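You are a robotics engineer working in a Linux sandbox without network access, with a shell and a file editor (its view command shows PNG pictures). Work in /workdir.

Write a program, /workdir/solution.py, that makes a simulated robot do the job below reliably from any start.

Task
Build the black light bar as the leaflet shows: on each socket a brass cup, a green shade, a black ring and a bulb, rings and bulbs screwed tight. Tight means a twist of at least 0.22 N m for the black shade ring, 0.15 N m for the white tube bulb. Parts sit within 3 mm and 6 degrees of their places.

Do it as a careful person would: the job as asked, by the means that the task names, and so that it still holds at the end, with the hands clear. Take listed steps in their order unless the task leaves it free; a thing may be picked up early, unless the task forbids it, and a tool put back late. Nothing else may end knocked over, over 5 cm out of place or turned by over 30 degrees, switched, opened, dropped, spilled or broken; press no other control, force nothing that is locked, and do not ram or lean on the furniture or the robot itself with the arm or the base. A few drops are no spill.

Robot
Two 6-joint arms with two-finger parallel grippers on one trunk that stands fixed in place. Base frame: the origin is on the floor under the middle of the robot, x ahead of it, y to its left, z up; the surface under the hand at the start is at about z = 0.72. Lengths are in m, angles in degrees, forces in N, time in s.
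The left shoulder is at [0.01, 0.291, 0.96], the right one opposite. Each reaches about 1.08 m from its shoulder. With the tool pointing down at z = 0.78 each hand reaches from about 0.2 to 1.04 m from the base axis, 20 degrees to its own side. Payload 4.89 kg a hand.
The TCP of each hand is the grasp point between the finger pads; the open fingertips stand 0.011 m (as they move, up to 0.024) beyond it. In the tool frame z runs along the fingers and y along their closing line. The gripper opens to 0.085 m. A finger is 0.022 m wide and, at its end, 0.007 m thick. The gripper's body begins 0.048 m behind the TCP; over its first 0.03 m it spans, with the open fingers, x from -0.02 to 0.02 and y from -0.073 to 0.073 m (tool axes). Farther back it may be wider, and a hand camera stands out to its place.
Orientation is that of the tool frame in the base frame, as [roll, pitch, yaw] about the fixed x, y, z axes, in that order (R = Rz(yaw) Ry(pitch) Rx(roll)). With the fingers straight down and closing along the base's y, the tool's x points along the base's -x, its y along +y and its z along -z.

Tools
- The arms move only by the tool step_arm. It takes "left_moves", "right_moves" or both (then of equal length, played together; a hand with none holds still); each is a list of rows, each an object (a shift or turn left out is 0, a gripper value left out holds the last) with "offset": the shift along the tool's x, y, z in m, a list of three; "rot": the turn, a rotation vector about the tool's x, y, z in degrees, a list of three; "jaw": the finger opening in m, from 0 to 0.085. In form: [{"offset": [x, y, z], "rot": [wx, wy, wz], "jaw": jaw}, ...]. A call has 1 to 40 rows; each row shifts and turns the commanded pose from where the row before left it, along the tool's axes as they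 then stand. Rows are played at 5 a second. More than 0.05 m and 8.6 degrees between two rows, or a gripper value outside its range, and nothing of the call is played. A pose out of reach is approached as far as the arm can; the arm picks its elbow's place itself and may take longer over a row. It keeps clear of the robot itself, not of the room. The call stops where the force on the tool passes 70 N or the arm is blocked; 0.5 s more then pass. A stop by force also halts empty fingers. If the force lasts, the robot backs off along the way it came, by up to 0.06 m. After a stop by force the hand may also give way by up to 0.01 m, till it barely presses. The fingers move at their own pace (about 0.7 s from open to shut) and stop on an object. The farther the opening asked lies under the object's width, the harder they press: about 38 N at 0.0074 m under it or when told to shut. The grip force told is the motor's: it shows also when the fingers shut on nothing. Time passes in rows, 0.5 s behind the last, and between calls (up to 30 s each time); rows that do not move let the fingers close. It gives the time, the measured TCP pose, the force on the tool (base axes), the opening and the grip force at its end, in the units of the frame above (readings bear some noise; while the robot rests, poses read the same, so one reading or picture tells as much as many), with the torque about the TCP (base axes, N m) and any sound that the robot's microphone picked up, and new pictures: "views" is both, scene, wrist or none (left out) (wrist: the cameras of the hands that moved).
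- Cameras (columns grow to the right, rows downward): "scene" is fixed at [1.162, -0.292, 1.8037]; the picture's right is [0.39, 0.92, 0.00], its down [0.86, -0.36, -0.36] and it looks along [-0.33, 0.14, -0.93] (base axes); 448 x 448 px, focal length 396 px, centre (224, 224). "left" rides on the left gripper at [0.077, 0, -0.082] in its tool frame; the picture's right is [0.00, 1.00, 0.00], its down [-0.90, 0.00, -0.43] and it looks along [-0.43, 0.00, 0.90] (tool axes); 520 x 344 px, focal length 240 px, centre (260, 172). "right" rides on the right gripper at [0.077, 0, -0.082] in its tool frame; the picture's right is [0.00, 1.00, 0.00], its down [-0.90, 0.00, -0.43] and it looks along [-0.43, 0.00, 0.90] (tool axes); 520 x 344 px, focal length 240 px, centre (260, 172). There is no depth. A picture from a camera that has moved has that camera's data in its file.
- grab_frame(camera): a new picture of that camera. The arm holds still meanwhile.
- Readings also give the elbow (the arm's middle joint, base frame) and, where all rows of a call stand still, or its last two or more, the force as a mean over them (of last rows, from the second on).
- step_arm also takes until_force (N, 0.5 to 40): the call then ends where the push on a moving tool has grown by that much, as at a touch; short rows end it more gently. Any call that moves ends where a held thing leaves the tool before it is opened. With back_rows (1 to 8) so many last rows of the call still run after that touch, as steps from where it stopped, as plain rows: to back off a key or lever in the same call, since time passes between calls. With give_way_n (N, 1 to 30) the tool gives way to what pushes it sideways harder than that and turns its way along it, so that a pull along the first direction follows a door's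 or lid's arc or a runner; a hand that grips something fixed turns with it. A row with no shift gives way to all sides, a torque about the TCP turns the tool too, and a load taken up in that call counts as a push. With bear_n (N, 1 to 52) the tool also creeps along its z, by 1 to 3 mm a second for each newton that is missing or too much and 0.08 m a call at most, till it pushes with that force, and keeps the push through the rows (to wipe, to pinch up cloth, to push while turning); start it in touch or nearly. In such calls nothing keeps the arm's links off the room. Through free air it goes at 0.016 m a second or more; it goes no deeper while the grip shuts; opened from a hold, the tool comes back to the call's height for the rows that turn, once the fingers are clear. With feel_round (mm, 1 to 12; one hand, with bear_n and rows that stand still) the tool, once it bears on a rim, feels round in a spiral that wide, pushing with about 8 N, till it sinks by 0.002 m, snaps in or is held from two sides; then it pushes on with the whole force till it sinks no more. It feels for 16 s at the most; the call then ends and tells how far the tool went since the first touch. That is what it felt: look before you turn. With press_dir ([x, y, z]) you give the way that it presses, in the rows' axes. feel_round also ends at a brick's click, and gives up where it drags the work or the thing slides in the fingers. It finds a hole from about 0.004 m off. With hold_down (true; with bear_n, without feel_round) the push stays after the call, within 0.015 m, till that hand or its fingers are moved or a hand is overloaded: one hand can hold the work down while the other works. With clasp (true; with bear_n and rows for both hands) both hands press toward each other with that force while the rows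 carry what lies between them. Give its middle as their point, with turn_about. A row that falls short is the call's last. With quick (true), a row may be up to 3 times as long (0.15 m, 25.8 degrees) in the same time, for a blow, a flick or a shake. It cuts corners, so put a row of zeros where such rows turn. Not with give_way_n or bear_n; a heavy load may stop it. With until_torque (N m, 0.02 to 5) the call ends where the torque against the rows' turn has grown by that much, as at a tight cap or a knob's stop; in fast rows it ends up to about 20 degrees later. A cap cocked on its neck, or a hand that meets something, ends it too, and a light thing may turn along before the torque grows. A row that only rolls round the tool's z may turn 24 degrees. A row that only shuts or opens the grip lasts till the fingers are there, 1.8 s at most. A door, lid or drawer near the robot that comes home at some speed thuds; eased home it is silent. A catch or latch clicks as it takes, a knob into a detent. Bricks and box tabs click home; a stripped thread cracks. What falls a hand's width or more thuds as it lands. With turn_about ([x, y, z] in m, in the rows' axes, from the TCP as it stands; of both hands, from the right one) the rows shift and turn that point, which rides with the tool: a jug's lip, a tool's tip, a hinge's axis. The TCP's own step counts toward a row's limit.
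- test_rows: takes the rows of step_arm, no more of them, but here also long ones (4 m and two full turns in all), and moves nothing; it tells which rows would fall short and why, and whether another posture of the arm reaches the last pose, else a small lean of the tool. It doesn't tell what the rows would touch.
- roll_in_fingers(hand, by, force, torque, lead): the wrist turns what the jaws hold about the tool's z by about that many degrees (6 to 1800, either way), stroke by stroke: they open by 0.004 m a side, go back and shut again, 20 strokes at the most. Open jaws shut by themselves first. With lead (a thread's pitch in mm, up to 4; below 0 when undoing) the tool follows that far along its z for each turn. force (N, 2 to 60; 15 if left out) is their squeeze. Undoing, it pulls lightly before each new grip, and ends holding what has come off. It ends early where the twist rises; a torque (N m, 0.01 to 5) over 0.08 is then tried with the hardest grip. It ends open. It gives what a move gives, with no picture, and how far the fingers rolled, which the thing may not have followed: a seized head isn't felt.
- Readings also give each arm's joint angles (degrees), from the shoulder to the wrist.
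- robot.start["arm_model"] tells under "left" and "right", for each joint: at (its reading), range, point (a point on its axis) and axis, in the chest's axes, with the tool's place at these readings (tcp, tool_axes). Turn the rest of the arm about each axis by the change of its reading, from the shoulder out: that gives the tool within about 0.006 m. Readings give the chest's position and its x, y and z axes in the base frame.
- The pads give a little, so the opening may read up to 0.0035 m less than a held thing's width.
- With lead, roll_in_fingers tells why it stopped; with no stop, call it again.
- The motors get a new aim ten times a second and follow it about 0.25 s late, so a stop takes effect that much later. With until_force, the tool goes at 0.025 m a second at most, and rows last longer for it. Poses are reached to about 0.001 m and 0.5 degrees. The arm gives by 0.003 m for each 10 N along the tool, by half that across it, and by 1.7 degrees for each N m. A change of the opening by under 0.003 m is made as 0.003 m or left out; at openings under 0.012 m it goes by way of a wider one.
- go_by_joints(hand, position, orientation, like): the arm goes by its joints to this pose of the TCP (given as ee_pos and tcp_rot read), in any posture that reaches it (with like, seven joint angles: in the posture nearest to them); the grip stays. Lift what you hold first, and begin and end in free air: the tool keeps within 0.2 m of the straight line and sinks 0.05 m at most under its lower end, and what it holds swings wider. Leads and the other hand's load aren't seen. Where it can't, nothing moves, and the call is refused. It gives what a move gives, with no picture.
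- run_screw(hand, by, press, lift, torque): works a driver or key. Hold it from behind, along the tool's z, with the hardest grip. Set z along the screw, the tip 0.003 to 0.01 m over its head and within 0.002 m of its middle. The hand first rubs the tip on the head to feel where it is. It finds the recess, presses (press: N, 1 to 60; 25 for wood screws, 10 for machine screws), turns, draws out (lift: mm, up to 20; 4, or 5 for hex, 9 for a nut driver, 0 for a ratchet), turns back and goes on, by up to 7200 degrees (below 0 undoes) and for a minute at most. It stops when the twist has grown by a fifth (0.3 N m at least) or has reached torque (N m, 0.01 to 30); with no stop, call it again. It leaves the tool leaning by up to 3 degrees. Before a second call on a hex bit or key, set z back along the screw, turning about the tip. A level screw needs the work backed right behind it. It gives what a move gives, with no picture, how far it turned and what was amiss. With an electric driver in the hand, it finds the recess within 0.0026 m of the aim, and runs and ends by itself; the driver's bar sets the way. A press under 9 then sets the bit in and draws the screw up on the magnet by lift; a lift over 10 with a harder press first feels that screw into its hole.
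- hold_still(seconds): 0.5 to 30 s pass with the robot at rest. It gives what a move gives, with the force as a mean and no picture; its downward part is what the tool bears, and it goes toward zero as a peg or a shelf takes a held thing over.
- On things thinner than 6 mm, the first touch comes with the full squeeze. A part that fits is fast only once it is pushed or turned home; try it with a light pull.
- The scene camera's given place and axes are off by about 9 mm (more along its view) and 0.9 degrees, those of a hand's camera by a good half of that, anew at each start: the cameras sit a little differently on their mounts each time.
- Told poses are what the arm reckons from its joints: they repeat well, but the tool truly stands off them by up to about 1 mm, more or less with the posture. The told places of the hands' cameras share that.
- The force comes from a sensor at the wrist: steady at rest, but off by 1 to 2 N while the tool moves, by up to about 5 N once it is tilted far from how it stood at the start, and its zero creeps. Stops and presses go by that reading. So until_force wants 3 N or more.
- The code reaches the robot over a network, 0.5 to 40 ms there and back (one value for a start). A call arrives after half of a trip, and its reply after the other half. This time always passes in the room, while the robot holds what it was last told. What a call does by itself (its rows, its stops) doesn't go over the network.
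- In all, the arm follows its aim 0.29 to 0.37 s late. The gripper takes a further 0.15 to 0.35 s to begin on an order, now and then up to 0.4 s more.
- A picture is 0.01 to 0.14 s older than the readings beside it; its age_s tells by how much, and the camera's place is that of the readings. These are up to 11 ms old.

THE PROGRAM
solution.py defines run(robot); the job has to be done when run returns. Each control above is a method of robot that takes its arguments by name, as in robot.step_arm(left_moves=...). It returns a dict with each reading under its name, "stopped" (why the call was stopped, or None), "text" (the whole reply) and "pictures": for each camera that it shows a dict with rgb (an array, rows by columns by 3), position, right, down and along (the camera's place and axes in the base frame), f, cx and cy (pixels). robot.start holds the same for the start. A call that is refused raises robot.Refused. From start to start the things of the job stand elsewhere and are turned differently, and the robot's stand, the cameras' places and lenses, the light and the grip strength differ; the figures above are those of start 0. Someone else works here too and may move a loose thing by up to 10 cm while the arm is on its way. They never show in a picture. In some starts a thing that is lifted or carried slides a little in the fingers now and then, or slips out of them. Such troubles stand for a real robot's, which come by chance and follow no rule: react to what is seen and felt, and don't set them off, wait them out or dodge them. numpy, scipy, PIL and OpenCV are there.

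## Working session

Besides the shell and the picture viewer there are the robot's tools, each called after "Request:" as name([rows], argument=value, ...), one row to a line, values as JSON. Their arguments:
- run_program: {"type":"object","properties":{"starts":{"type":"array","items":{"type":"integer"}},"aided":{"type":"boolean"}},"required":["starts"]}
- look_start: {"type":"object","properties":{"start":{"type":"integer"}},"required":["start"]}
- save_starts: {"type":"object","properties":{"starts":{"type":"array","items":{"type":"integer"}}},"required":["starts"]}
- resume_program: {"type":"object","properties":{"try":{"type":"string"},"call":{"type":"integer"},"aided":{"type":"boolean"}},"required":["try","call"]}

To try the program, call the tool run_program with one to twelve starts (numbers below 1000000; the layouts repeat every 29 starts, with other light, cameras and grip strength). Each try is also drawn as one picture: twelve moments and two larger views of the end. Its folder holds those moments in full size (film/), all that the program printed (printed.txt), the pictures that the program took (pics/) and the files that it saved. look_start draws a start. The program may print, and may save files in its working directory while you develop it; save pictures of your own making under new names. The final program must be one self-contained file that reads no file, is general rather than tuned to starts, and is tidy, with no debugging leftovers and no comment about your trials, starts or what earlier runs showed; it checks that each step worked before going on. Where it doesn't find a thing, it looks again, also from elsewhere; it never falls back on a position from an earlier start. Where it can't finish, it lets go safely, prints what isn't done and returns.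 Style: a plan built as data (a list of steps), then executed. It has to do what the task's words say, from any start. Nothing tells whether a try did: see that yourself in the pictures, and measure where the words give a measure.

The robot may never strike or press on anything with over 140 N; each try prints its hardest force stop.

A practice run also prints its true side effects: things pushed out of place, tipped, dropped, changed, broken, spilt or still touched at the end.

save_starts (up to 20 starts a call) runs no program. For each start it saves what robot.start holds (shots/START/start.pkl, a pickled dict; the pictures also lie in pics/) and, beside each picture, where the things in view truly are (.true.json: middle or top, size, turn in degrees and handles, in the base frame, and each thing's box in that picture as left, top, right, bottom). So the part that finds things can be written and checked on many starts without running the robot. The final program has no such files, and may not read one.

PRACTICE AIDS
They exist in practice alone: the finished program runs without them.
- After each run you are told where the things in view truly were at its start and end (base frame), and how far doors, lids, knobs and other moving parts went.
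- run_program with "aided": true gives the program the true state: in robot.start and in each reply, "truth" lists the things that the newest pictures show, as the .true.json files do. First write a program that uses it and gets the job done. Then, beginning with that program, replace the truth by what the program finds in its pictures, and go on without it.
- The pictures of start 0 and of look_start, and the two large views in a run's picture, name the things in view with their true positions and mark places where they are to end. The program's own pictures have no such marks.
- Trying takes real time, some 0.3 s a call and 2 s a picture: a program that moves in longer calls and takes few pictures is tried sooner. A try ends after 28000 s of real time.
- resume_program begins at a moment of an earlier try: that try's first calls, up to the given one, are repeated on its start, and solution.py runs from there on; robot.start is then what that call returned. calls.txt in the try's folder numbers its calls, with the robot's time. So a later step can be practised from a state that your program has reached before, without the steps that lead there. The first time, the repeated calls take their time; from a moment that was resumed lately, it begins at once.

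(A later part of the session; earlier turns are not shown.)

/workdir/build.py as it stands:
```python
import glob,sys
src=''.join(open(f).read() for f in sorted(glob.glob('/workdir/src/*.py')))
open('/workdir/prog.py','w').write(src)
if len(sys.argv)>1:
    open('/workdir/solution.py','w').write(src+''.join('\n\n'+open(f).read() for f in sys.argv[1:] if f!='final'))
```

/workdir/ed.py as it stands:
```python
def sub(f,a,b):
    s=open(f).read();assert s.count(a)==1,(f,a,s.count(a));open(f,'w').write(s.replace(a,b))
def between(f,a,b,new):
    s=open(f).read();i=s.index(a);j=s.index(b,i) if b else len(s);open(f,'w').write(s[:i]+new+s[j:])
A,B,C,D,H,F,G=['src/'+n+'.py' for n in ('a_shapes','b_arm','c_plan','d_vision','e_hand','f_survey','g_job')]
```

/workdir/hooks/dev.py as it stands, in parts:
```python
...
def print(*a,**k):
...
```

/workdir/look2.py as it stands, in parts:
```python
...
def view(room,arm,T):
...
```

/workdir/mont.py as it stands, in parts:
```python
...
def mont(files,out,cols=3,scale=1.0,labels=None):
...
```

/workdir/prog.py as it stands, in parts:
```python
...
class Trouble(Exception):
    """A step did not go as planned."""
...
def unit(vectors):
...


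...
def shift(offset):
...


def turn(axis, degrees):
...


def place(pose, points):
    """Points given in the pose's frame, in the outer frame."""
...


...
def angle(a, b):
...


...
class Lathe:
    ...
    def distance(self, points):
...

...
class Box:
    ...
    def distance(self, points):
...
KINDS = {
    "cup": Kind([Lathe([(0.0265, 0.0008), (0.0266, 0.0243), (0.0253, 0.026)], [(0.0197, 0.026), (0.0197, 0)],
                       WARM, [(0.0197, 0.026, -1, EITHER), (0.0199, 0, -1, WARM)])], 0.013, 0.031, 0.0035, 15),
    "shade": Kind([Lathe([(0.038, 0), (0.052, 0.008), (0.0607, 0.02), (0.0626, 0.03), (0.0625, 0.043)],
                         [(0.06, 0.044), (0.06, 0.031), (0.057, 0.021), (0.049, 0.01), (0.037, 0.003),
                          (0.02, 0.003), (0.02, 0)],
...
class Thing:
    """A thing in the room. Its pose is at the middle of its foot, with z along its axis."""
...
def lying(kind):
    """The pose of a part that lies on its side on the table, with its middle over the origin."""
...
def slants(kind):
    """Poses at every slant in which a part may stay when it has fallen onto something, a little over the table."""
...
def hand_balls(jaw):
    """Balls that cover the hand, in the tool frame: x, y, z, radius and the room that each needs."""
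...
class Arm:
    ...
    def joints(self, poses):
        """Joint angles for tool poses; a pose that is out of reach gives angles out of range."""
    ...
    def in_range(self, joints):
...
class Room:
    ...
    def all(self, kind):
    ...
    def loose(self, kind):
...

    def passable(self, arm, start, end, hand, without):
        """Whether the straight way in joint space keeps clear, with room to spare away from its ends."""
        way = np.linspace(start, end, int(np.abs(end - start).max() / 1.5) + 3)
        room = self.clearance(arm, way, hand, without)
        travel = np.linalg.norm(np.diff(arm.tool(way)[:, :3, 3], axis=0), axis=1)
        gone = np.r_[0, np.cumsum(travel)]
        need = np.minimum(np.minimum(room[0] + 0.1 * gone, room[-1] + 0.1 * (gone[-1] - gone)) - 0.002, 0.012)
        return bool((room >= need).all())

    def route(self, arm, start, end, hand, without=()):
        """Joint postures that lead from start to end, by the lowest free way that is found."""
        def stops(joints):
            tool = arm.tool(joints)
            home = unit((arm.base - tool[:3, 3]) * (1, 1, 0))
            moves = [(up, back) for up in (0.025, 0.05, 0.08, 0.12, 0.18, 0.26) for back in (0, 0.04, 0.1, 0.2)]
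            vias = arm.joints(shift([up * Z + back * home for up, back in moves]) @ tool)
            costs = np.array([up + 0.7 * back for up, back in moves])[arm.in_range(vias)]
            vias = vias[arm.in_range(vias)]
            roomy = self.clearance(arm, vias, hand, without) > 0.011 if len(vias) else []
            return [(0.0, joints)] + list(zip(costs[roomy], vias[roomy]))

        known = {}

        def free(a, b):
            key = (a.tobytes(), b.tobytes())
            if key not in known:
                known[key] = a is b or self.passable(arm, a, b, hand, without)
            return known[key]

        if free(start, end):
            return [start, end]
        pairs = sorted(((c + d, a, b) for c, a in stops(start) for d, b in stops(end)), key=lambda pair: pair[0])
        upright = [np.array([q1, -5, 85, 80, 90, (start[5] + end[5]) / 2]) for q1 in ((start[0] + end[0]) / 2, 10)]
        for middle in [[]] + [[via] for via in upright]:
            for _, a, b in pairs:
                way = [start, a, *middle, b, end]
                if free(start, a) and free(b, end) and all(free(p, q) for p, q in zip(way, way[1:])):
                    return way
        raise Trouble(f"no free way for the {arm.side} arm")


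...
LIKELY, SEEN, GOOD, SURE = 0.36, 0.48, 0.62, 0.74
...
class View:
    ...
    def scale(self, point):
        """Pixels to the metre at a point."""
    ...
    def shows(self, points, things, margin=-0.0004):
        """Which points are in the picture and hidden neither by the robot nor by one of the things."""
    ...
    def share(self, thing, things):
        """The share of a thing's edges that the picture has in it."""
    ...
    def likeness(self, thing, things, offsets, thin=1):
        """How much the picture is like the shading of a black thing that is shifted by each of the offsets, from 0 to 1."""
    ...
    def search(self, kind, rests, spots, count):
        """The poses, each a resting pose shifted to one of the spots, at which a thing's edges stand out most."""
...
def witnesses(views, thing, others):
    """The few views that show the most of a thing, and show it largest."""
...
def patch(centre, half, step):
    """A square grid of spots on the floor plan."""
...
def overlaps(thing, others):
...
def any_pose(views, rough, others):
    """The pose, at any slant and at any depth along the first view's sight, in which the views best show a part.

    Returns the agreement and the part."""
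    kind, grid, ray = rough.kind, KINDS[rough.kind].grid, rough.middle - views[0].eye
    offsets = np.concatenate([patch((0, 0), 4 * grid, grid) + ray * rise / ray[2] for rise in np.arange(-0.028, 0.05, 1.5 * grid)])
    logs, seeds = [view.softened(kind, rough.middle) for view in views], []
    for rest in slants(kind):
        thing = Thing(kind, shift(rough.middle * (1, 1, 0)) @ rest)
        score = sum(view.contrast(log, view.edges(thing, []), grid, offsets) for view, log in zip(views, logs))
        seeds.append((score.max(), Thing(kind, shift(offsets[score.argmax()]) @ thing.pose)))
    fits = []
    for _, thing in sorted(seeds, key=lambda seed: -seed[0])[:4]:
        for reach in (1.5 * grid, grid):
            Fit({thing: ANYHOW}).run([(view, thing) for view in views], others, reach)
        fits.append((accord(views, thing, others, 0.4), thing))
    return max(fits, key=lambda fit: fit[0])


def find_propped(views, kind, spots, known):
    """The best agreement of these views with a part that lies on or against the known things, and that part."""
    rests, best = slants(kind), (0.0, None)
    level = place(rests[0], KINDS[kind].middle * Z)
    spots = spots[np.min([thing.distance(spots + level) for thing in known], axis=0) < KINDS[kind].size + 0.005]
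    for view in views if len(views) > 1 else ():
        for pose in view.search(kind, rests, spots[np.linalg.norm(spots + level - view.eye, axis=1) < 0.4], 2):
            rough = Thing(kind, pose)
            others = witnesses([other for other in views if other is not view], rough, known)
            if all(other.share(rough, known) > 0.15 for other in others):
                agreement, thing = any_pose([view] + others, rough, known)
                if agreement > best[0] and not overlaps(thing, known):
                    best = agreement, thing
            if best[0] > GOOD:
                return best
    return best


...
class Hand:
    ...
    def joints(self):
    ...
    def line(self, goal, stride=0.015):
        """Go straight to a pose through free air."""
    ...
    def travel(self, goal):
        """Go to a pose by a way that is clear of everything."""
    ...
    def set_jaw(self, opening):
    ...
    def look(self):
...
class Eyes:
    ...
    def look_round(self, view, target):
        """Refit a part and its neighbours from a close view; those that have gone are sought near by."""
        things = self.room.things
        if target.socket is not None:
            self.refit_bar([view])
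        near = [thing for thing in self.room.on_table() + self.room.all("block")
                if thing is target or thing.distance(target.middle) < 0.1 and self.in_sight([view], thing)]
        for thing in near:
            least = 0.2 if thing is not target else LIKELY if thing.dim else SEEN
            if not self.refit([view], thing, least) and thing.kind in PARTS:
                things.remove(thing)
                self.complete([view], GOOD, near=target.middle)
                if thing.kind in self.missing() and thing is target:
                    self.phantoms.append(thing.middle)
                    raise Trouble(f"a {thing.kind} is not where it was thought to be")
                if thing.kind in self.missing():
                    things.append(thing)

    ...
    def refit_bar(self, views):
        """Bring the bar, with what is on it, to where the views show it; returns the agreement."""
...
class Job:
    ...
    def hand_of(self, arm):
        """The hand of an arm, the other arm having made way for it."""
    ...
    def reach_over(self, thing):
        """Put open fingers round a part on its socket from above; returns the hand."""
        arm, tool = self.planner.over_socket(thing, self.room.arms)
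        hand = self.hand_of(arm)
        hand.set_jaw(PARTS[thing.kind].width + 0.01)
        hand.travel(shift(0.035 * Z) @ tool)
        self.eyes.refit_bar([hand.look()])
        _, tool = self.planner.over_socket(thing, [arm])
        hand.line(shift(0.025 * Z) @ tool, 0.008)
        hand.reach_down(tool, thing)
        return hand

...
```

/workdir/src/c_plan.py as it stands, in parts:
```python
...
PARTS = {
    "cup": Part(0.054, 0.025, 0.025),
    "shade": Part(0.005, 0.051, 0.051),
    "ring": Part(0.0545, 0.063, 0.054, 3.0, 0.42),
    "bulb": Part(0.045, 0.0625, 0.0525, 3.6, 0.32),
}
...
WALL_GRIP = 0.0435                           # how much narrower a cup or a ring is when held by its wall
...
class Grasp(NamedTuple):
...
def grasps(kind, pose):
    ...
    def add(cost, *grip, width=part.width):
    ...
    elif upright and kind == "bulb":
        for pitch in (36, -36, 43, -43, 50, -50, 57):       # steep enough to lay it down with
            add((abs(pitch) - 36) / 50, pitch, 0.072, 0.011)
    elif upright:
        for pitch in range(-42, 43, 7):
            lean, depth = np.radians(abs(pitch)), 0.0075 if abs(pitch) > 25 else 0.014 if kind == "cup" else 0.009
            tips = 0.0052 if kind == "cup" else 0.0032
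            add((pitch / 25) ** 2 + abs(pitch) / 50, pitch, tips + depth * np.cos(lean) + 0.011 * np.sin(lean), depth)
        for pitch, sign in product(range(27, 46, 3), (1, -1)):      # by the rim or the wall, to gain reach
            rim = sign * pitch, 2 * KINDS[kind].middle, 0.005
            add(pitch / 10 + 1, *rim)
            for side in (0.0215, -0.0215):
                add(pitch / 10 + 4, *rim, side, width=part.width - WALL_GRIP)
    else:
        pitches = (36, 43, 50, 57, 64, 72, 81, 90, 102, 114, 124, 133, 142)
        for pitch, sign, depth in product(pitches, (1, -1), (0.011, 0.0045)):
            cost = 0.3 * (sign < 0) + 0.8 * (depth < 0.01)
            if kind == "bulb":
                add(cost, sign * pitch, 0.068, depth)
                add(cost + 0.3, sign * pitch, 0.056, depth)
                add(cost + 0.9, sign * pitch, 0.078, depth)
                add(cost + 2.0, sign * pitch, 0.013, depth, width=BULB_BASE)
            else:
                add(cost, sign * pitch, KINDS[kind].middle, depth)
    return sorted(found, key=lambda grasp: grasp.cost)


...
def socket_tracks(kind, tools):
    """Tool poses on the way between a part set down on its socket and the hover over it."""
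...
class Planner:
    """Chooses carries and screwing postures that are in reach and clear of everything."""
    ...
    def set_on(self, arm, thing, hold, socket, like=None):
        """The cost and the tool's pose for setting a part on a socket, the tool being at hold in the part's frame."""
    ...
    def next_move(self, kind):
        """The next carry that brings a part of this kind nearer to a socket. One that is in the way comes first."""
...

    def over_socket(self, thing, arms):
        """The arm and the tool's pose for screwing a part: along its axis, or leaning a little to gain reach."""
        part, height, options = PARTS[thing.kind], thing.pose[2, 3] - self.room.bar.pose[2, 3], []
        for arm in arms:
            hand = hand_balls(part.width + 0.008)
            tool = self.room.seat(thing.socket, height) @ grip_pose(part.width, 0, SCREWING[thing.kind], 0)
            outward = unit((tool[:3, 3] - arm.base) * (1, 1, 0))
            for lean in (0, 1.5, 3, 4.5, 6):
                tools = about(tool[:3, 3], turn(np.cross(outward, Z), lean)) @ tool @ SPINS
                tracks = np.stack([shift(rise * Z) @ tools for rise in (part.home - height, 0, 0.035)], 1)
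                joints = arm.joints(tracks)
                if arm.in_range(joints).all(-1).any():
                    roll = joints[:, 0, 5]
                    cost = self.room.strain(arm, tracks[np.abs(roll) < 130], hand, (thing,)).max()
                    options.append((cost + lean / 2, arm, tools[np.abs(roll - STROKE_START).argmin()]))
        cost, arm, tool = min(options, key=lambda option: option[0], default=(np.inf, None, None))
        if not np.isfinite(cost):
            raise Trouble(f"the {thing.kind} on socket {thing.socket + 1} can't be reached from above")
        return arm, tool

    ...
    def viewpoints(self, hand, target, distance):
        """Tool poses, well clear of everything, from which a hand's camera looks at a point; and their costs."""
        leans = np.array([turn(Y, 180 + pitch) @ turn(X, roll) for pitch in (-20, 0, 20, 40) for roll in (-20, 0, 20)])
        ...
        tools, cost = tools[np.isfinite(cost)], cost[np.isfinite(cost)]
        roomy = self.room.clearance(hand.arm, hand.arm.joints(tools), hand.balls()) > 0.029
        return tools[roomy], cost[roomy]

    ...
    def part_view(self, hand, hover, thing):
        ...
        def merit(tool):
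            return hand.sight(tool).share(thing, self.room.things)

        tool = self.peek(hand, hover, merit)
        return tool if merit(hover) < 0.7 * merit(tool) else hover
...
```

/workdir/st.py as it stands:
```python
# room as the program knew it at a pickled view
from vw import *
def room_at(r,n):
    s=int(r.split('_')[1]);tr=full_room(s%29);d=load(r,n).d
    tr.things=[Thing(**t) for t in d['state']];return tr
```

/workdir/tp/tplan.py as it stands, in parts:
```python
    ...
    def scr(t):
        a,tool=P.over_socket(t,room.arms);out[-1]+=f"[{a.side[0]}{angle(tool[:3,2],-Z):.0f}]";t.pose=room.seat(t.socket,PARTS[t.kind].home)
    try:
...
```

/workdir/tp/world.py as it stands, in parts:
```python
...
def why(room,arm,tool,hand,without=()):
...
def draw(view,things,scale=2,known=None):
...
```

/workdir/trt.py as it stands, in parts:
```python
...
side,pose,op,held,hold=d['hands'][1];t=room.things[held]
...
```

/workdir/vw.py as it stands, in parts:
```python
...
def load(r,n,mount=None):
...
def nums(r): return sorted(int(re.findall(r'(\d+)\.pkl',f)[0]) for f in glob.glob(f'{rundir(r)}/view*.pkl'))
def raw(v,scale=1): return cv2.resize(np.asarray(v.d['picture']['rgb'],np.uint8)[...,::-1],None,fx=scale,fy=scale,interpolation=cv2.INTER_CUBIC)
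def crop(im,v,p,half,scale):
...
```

```bash
cd /workdir && python3 - <<'E'
from ed import *
sub(G,'''        arm, tool = self.planner.over_socket(thing, self.room.arms)
        hand = self.hand_of(arm)
        hand.set_jaw(PARTS[thing.kind].width + 0.01)
        hand.travel(shift(0.035 * Z) @ tool)
        self.eyes.refit_bar([hand.look()])
        _, tool = self.planner.over_socket(thing, [arm])
        hand.line(shift(0.025 * Z) @ tool, 0.008)
''','''        arm, tool = self.planner.over_socket(thing)
        hand = self.hand_of(arm)
        hand.set_jaw(PARTS[thing.kind].width + 0.01)
        hand.travel(shift(0.035 * Z) @ tool)
        hand.line(shift(0.025 * Z) @ tool, 0.008)
''')
sub(C,'def over_socket(self, thing, arms):','def over_socket(self, thing):')
sub(C,'''        for arm in arms:
            hand = hand_balls(part.width + 0.008)''','''        for arm in self.room.arms:
            hand = hand_balls(part.width + 0.008)''')
sub(F,'''        if target.socket is not None:
            self.refit_bar([view])
''','')
sub(C,'''                add(cost, sign * pitch, KINDS[kind].middle, depth)
''','''                add(cost, sign * pitch, KINDS[kind].middle, depth)
                add(cost + 0.3, sign * pitch, KINDS[kind].middle + 0.008, depth)    # this leaves room to stand it up
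''')
between(B,'''            home = unit((arm.base''','''            roomy = self''','''            back = unit((arm.base - tool[:3, 3]) * (1, 1, 0))
            sides = [back * way for way in (0, 0.04, 0.1, 0.2, -0.03)] + [np.cross(Z, back) * way for way in (-0.03, 0.03)]
            moves = [(up, side) for up in (0.025, 0.05, 0.08, 0.12, 0.18, 0.26) for side in sides]
            vias = arm.joints(shift([up * Z + side for up, side in moves]) @ tool)
            costs = np.array([up + 0.7 * np.linalg.norm(side) for up, side in moves])[arm.in_range(vias)]
            vias = vias[arm.in_range(vias)]
''')
E
sed -i 's/P.over_socket(t,room.arms)/P.over_socket(t)/' tplan.py; python3 build.py hooks/dev.py
cat >> trt.py <<'E'
import time
goal=socket_tracks('ring',Planner(room).set_on(arm,t,hold,0)[1][None])[0,-1]
for a,b in ((arm.joints(p0),arm.joints(goal)),(arm.PARKED,arm.joints(p0))):
    t0=time.time()
    try: print([arm.tool(q)[:3,3] for q in room.route(arm,a,b,balls,(t,))],time.time()-t0)
    except Trouble as e: print(e,time.time()-t0)
E
OMP_NUM_THREADS=1 python3 trt.py | tail -2
cat > task2.py <<'E'
from st import *
import time
r='43_361';p=np.array((0.819,-0.571,0.737))
vs=[load(r,k) for k in nums(r) if 268<k<310];room=room_at(r,vs[-1].n)
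for v in vs:
    if v.shows(p[None],[])[0]: print(v.n,round(v.scale(p)),[np.round((Thing('ring',q).middle-p)*1000) for q in v.search('ring',slants('ring'),patch(p,.12,.0035),3)])
w=witnesses(vs,Thing('ring',shift(p)),room.things);print([v.n for v in w])
a,t=any_pose(w,Thing('ring',shift(p*(1,1,0)+.747*Z)),room.things);print(a,(t.middle-p)*1000,angle(t.axis,Z),overlaps(t,room.things))
mont([cv2.resize(crop(im,v,p,int(v.scale(p)*.07),2),(340,340)) for v in w for im in (raw(v,2),draw(v,[t],2))],'v/a.png',6)
E
OMP_NUM_THREADS=1 python3 task2.py
```

```text
no free way for the right arm 0.45325541496276855
[array([ 0.38  , -0.4502,  1.0795]), array([ 0.3772, -0.48  ,  1.1045]), array([ 0.5355, -0.5116,  0.8309]), array([ 0.5355, -0.5116,  0.8309])] 0.22664809226989746
269 863 [array([34., 16., 18.]), array([ 2., 48., 18.]), array([-5., 23., 18.])]
277 836 [array([30.,  2., 18.]), array([ 2.,  6., 18.]), array([-15.,   9.,  18.])]
283 650 [array([-22.,   6.,  18.]), array([-8., 13., 18.]), array([-33.,  16.,  18.])]
[277, 283, 269]
0.6741294701559375 [ 2.1457 -0.459  -2.0169] 17.588037051599414 False
```

View /workdir/v/a.png

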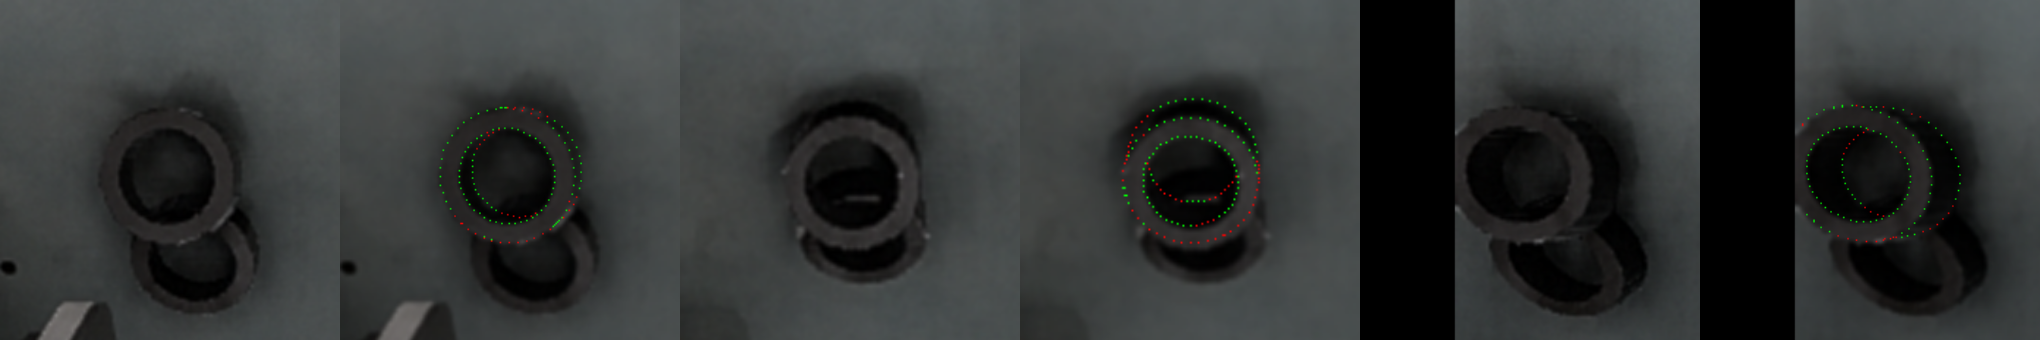

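```bash
cd /workdir && python3 - <<'E'
from ed import *
sub(D,'view.eye, axis=1) < 0.4], 2):','view.eye, axis=1) < 0.4], 4):')
between(B,'    def passable(self','        way = np.linspace','''    def passable(self, arm, start, end, hand, without, spare):
        """Whether the straight way in joint space keeps clear, with this much room to spare away from its ends."""
''')
sub(B,'- 0.002, 0.012)','- 0.002, spare)')
between(B,'        known = {}','        raise Trouble(f"no free way','''        known = {}

        def free(a, b, spare):
            key = (a.tobytes(), b.tobytes(), spare)
            if key not in known:
                known[key] = a is b or self.passable(arm, a, b, hand, without, spare)
            return known[key]

        if free(start, end, 0.012):
            return [start, end]
        pairs = sorted(((c + d, a, b) for (c, a), (d, b) in product(stops(start), stops(end))), key=lambda pair: pair[0])
        upright = [[np.array([q1, -5, 85, 80, 90, (start[5] + end[5]) / 2])] for q1 in ((start[0] + end[0]) / 2, 10)]
        for spare, middle, (_, a, b) in product((0.012, 0.001), [[], *upright], pairs):
            way = [a, *middle, b]
            if free(start, a, spare) and free(b, end, spare) and all(free(p, q, 0.012) for p, q in zip(way, way[1:])):
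                return [start, *way, end]
''')
E
python3 build.py hooks/dev.py; OMP_NUM_THREADS=1 python3 trt.py | tail -2
cat > task2.py <<'E'
from st import *
import time
r='43_361';p=np.array((0.819,-0.571,0.737))
vs=[load(r,k) for k in nums(r) if 268<k<310];room=room_at(r,vs[-1].n);t0=time.time()
a,t=find_propped(vs,'ring',patch((.7,0),(.33,.68),.0035),room.things);print(a,(t.middle-p)*1000,angle(t.axis,Z),time.time()-t0)
room.things.append(t);P=Planner(room)
m=P.next_move('ring');print(m.cost,m.thing is t,m.socket)
t.pose=shift((.817,-.569,0))@turn(Z,76)@lying('ring');room.things=[x for x in room.things if x is t or x.kind!='ring' or x.seated]
for y in (0,45,90,135):
    t.pose=shift((.817,-.569,0))@turn(Z,y)@lying('ring')
    try: m=P.next_move('ring');print(y,m.cost,m.thing is t,m.socket,angle(-m.grasp.pose[:3,2],Z))
    except Trouble as e: print(y,e)
E
OMP_NUM_THREADS=1 python3 task2.py
```

```text
[array([ 0.5355, -0.5116,  0.8309]), array([ 0.5355, -0.5116,  0.9509]), array([ 0.8154, -0.032 ,  0.8599]), array([ 0.8509, -0.0138,  0.8349])] 0.5363428592681885
[array([ 0.38  , -0.4502,  1.0795]), array([ 0.3772, -0.48  ,  1.1045]), array([ 0.5355, -0.5116,  0.8309]), array([ 0.5355, -0.5116,  0.8309])] 0.07607555389404297
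0.5272159729329422 [-17.0719 589.3394  48.6899] 51.8118016288692 171.155437707901
0.9233083703001266 False 2
0 3.6311940907203217 True 2 36.00000000000001
45 6.275476891643713 True 1 42.999999999999986
90 6.620719691281069 True 1 42.99999999999999
135 3.8205158174883493 True None 57.00000000000001
```

```bash
cd /workdir && cat > task2.py <<'E'
from st import *
import time
r='43_361';p=np.array((0.819,-0.571,0.737));kind='ring'
vs=[load(r,k) for k in nums(r) if 268<k<310];room=room_at(r,vs[-1].n);known=room.things
print([(t.kind,t.middle.round(3)) for t in known if t.kind=='ring'])
spots=patch((.7,0),(.33,.68),.0035);rests=slants(kind);level=place(rests[0], KINDS[kind].middle * Z)
spots = spots[np.min([thing.distance(spots + level) for thing in known], axis=0) < KINDS[kind].size + 0.005]
for v in vs:
    if v.shows(p[None],[])[0]:
        print(v.n,np.linalg.norm(p-v.eye),[np.round((Thing('ring',q).middle-p)*1000) for q in v.search('ring',rests,spots[np.linalg.norm(spots + level - v.eye, axis=1) < 0.4],4)])
E
OMP_NUM_THREADS=1 python3 task2.py
```

```text
[('ring', array([ 0.864, -0.58 ,  0.728])), ('ring', array([ 0.851, -0.059,  0.782]))]
269 0.3889369150742782 [array([ 52., 545.,  18.]), array([31., 13., 18.]), array([-15., 346.,  18.]), array([-25., 192.,  18.])]
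277 0.29765805989938965 [array([31.,  3., 18.]), array([ 3.,  6., 18.]), array([-15., 192.,  18.]), array([ 13., 164.,  18.])]
283 0.4055623025704038 [array([-43., 223.,  18.]), array([-43., 241.,  18.]), array([-43., 293.,  18.]), array([-43., 258.,  18.])]
```

```bash
cd /workdir && cat >> task2.py <<'E'
v=[x for x in vs if x.n==277][0]
for q in v.search('ring',rests,spots[np.linalg.norm(spots + level - v.eye, axis=1) < 0.4],2):
    rough=Thing('ring',q);o=witnesses([x for x in vs if x is not v],rough,known);print([(x.n,x.share(rough,known)) for x in o],angle(rough.axis,Z))
    a,t=any_pose([v]+o,rough,known);print(a,(t.middle-p)*1000,angle(t.axis,Z),overlaps(t,known))
E
OMP_NUM_THREADS=1 python3 task2.py | tail -4
```

```text
[(283, 0.7475247524752475), (269, 0.6039603960396039)] 89.99999999999999
0.39521679373809765 [ 44.8932  -9.9749 -10.7698] 0.4651035010556772 True
[(283, 0.8861386138613861), (269, 0.5643564356435643)] 68.00000000000001
0.4406836228614241 [-0.7354  6.5653 -5.2874] 49.540380770740974 True
```

```bash
cd /workdir && python3 - <<'E'
from ed import *
sub(D,'''zip(views, logs))
''','''zip(views, logs))
        if kind == "ring":
            score += sum(view.likeness(thing, [], offsets, thin=5) for view in views)
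''')
E
python3 build.py hooks/dev.py; time OMP_NUM_THREADS=1 python3 task2.py | tail -4
```

```text
[(283, 0.7475247524752475), (269, 0.6039603960396039)] 89.99999999999999
0.39410503561186827 [ 44.8435  -9.9985 -10.7329] 0.6219644738263622 True
[(283, 0.8861386138613861), (269, 0.5643564356435643)] 68.00000000000001
0.49078683019827163 [-0.0319  0.9317 -7.3343] 4.000148564470675 True
real	0m14.881s
user	0m14.461s
sys	0m0.225s
```

```bash
cd /workdir && python3 - <<'E'
from ed import *
sub(D,'''        if kind == "ring":
            score += sum(view.likeness(thing, [], offsets, thin=5) for view in views)
''','')
sub(D,'view.eye, axis=1) < 0.4], 4):','view.eye, axis=1) < 0.4], 3):')
sub(F,'''self.room.things)
            if agreement > SEEN:
                self.room.things.append(thing)''','''self.room.things)
            if agreement > SEEN + 0.05:
                self.room.things.append(thing)''')
between(C,'''        for pitch, sign in product(range(27, 46, 3)''','''    else:
        pitches''','''        for pitch, sign in product((9, 18, *range(27, 46, 3)), (1, -1)):    # by the rim or the wall, for reach or room
            rim = sign * pitch, 2 * KINDS[kind].middle, 0.005 if pitch > 25 else 0.008
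            add(pitch / 10 + 1, *rim)
            for side in (0.0215, -0.0215):
                add(pitch / 10 + 4, *rim, side, width=part.width - WALL_GRIP)
''')
E
python3 build.py hooks/dev.py
cat > task3.py <<'E'
from st import *
import time
r='43_363';room=room_at(r,[n for n in nums(r) if n>296][0]);P=Planner(room);t=room.loose('ring')[0];print(t.middle)
for dx,dy in ((0,0),(-.004,0),(0,.03),(0,.075),(.01,.075),(.02,.075)):
    p=t.pose;t.pose=shift((dx,dy,0))@p;t0=time.time()
    try: m=P.next_move('ring');print(dx,dy,round(m.cost,1),m.socket,round(angle(-m.grasp.pose[:3,2],Z)),m.grasp.width,why(room,m.arm,m.pick,hand_balls(m.grasp.opening),(t,)),round(time.time()-t0))
    except Trouble as e: print(dx,dy,e)
    t.pose=p
E
OMP_NUM_THREADS=1 python3 task3.py
```

```text
[ 0.932  -0.1874  0.728 ]
0 0 9.9 None 9 0.011000000000000003 [  3.  72.  34. 111.  82. 124.] shade:30:1.5 table:0:5.5 shade:23:8.3 10
-0.004 0 10.0 None 9 0.011000000000000003 [  4.  69.  42. 117.  84. -38.] shade:10:1.5 shade:26:2.1 bar:32:2.9 10
0 0.03 11.5 None 18 0.011000000000000003 [  3.  74.  32. 111.  73. 106.] shade:23:1.5 table:0:4.0 leaflet:-17:4.9 6
0 0.075 no ring can be reached
0.01 0.075 no ring can be reached
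0.02 0.075 11.7 None 9 0.011000000000000003 [ 10.  75.  30. 113.  92.  10.] leaflet:-17:-0.9 shade:26:-0.9 bar:32:2.7 8
```

```bash
cd /workdir && ls && wc -l src/*.py
```

```text
ba0.py
build.py
data
dims.py
ds.py
ed.py
geo.py
hooks
landed.py
log.txt
look.pkl
look.py
look0.pkl
look1.pkl
look2.py
m2.py
m3.py
m_left.npy
m_right.npy
marg.py
mc.py
mc1.txt
mc2.txt
mont.py
o1.txt
o2.txt
old
pics
plot.py
prof.py
prog.py
replay.py
rings.pkl
rings2.pkl
runs
shots
solution.py
src
src_v1
src_v2
src_v3
src_v4
src_v5
st.py
start0
summ.py
t1.py
t2.py
t3.py
t35.py
t4.py
t46.py
t5.py
t5b.py
t6.py
t7.py
t8.py
t9.py
tab.py
task.py
task2.py
task3.py
tbar.py
tflip.py
thold.py
thold2.py
tp
tp28.py
tplan.py
tring.py
tring2.py
trt.py
tsv.py
ua.py
v
vw.py
world.py
x
   304 src/a_shapes.py
   254 src/b_arm.py
   363 src/c_plan.py
   371 src/d_vision.py
   183 src/e_hand.py
   359 src/f_survey.py
   289 src/g_job.py
  2123 total
```

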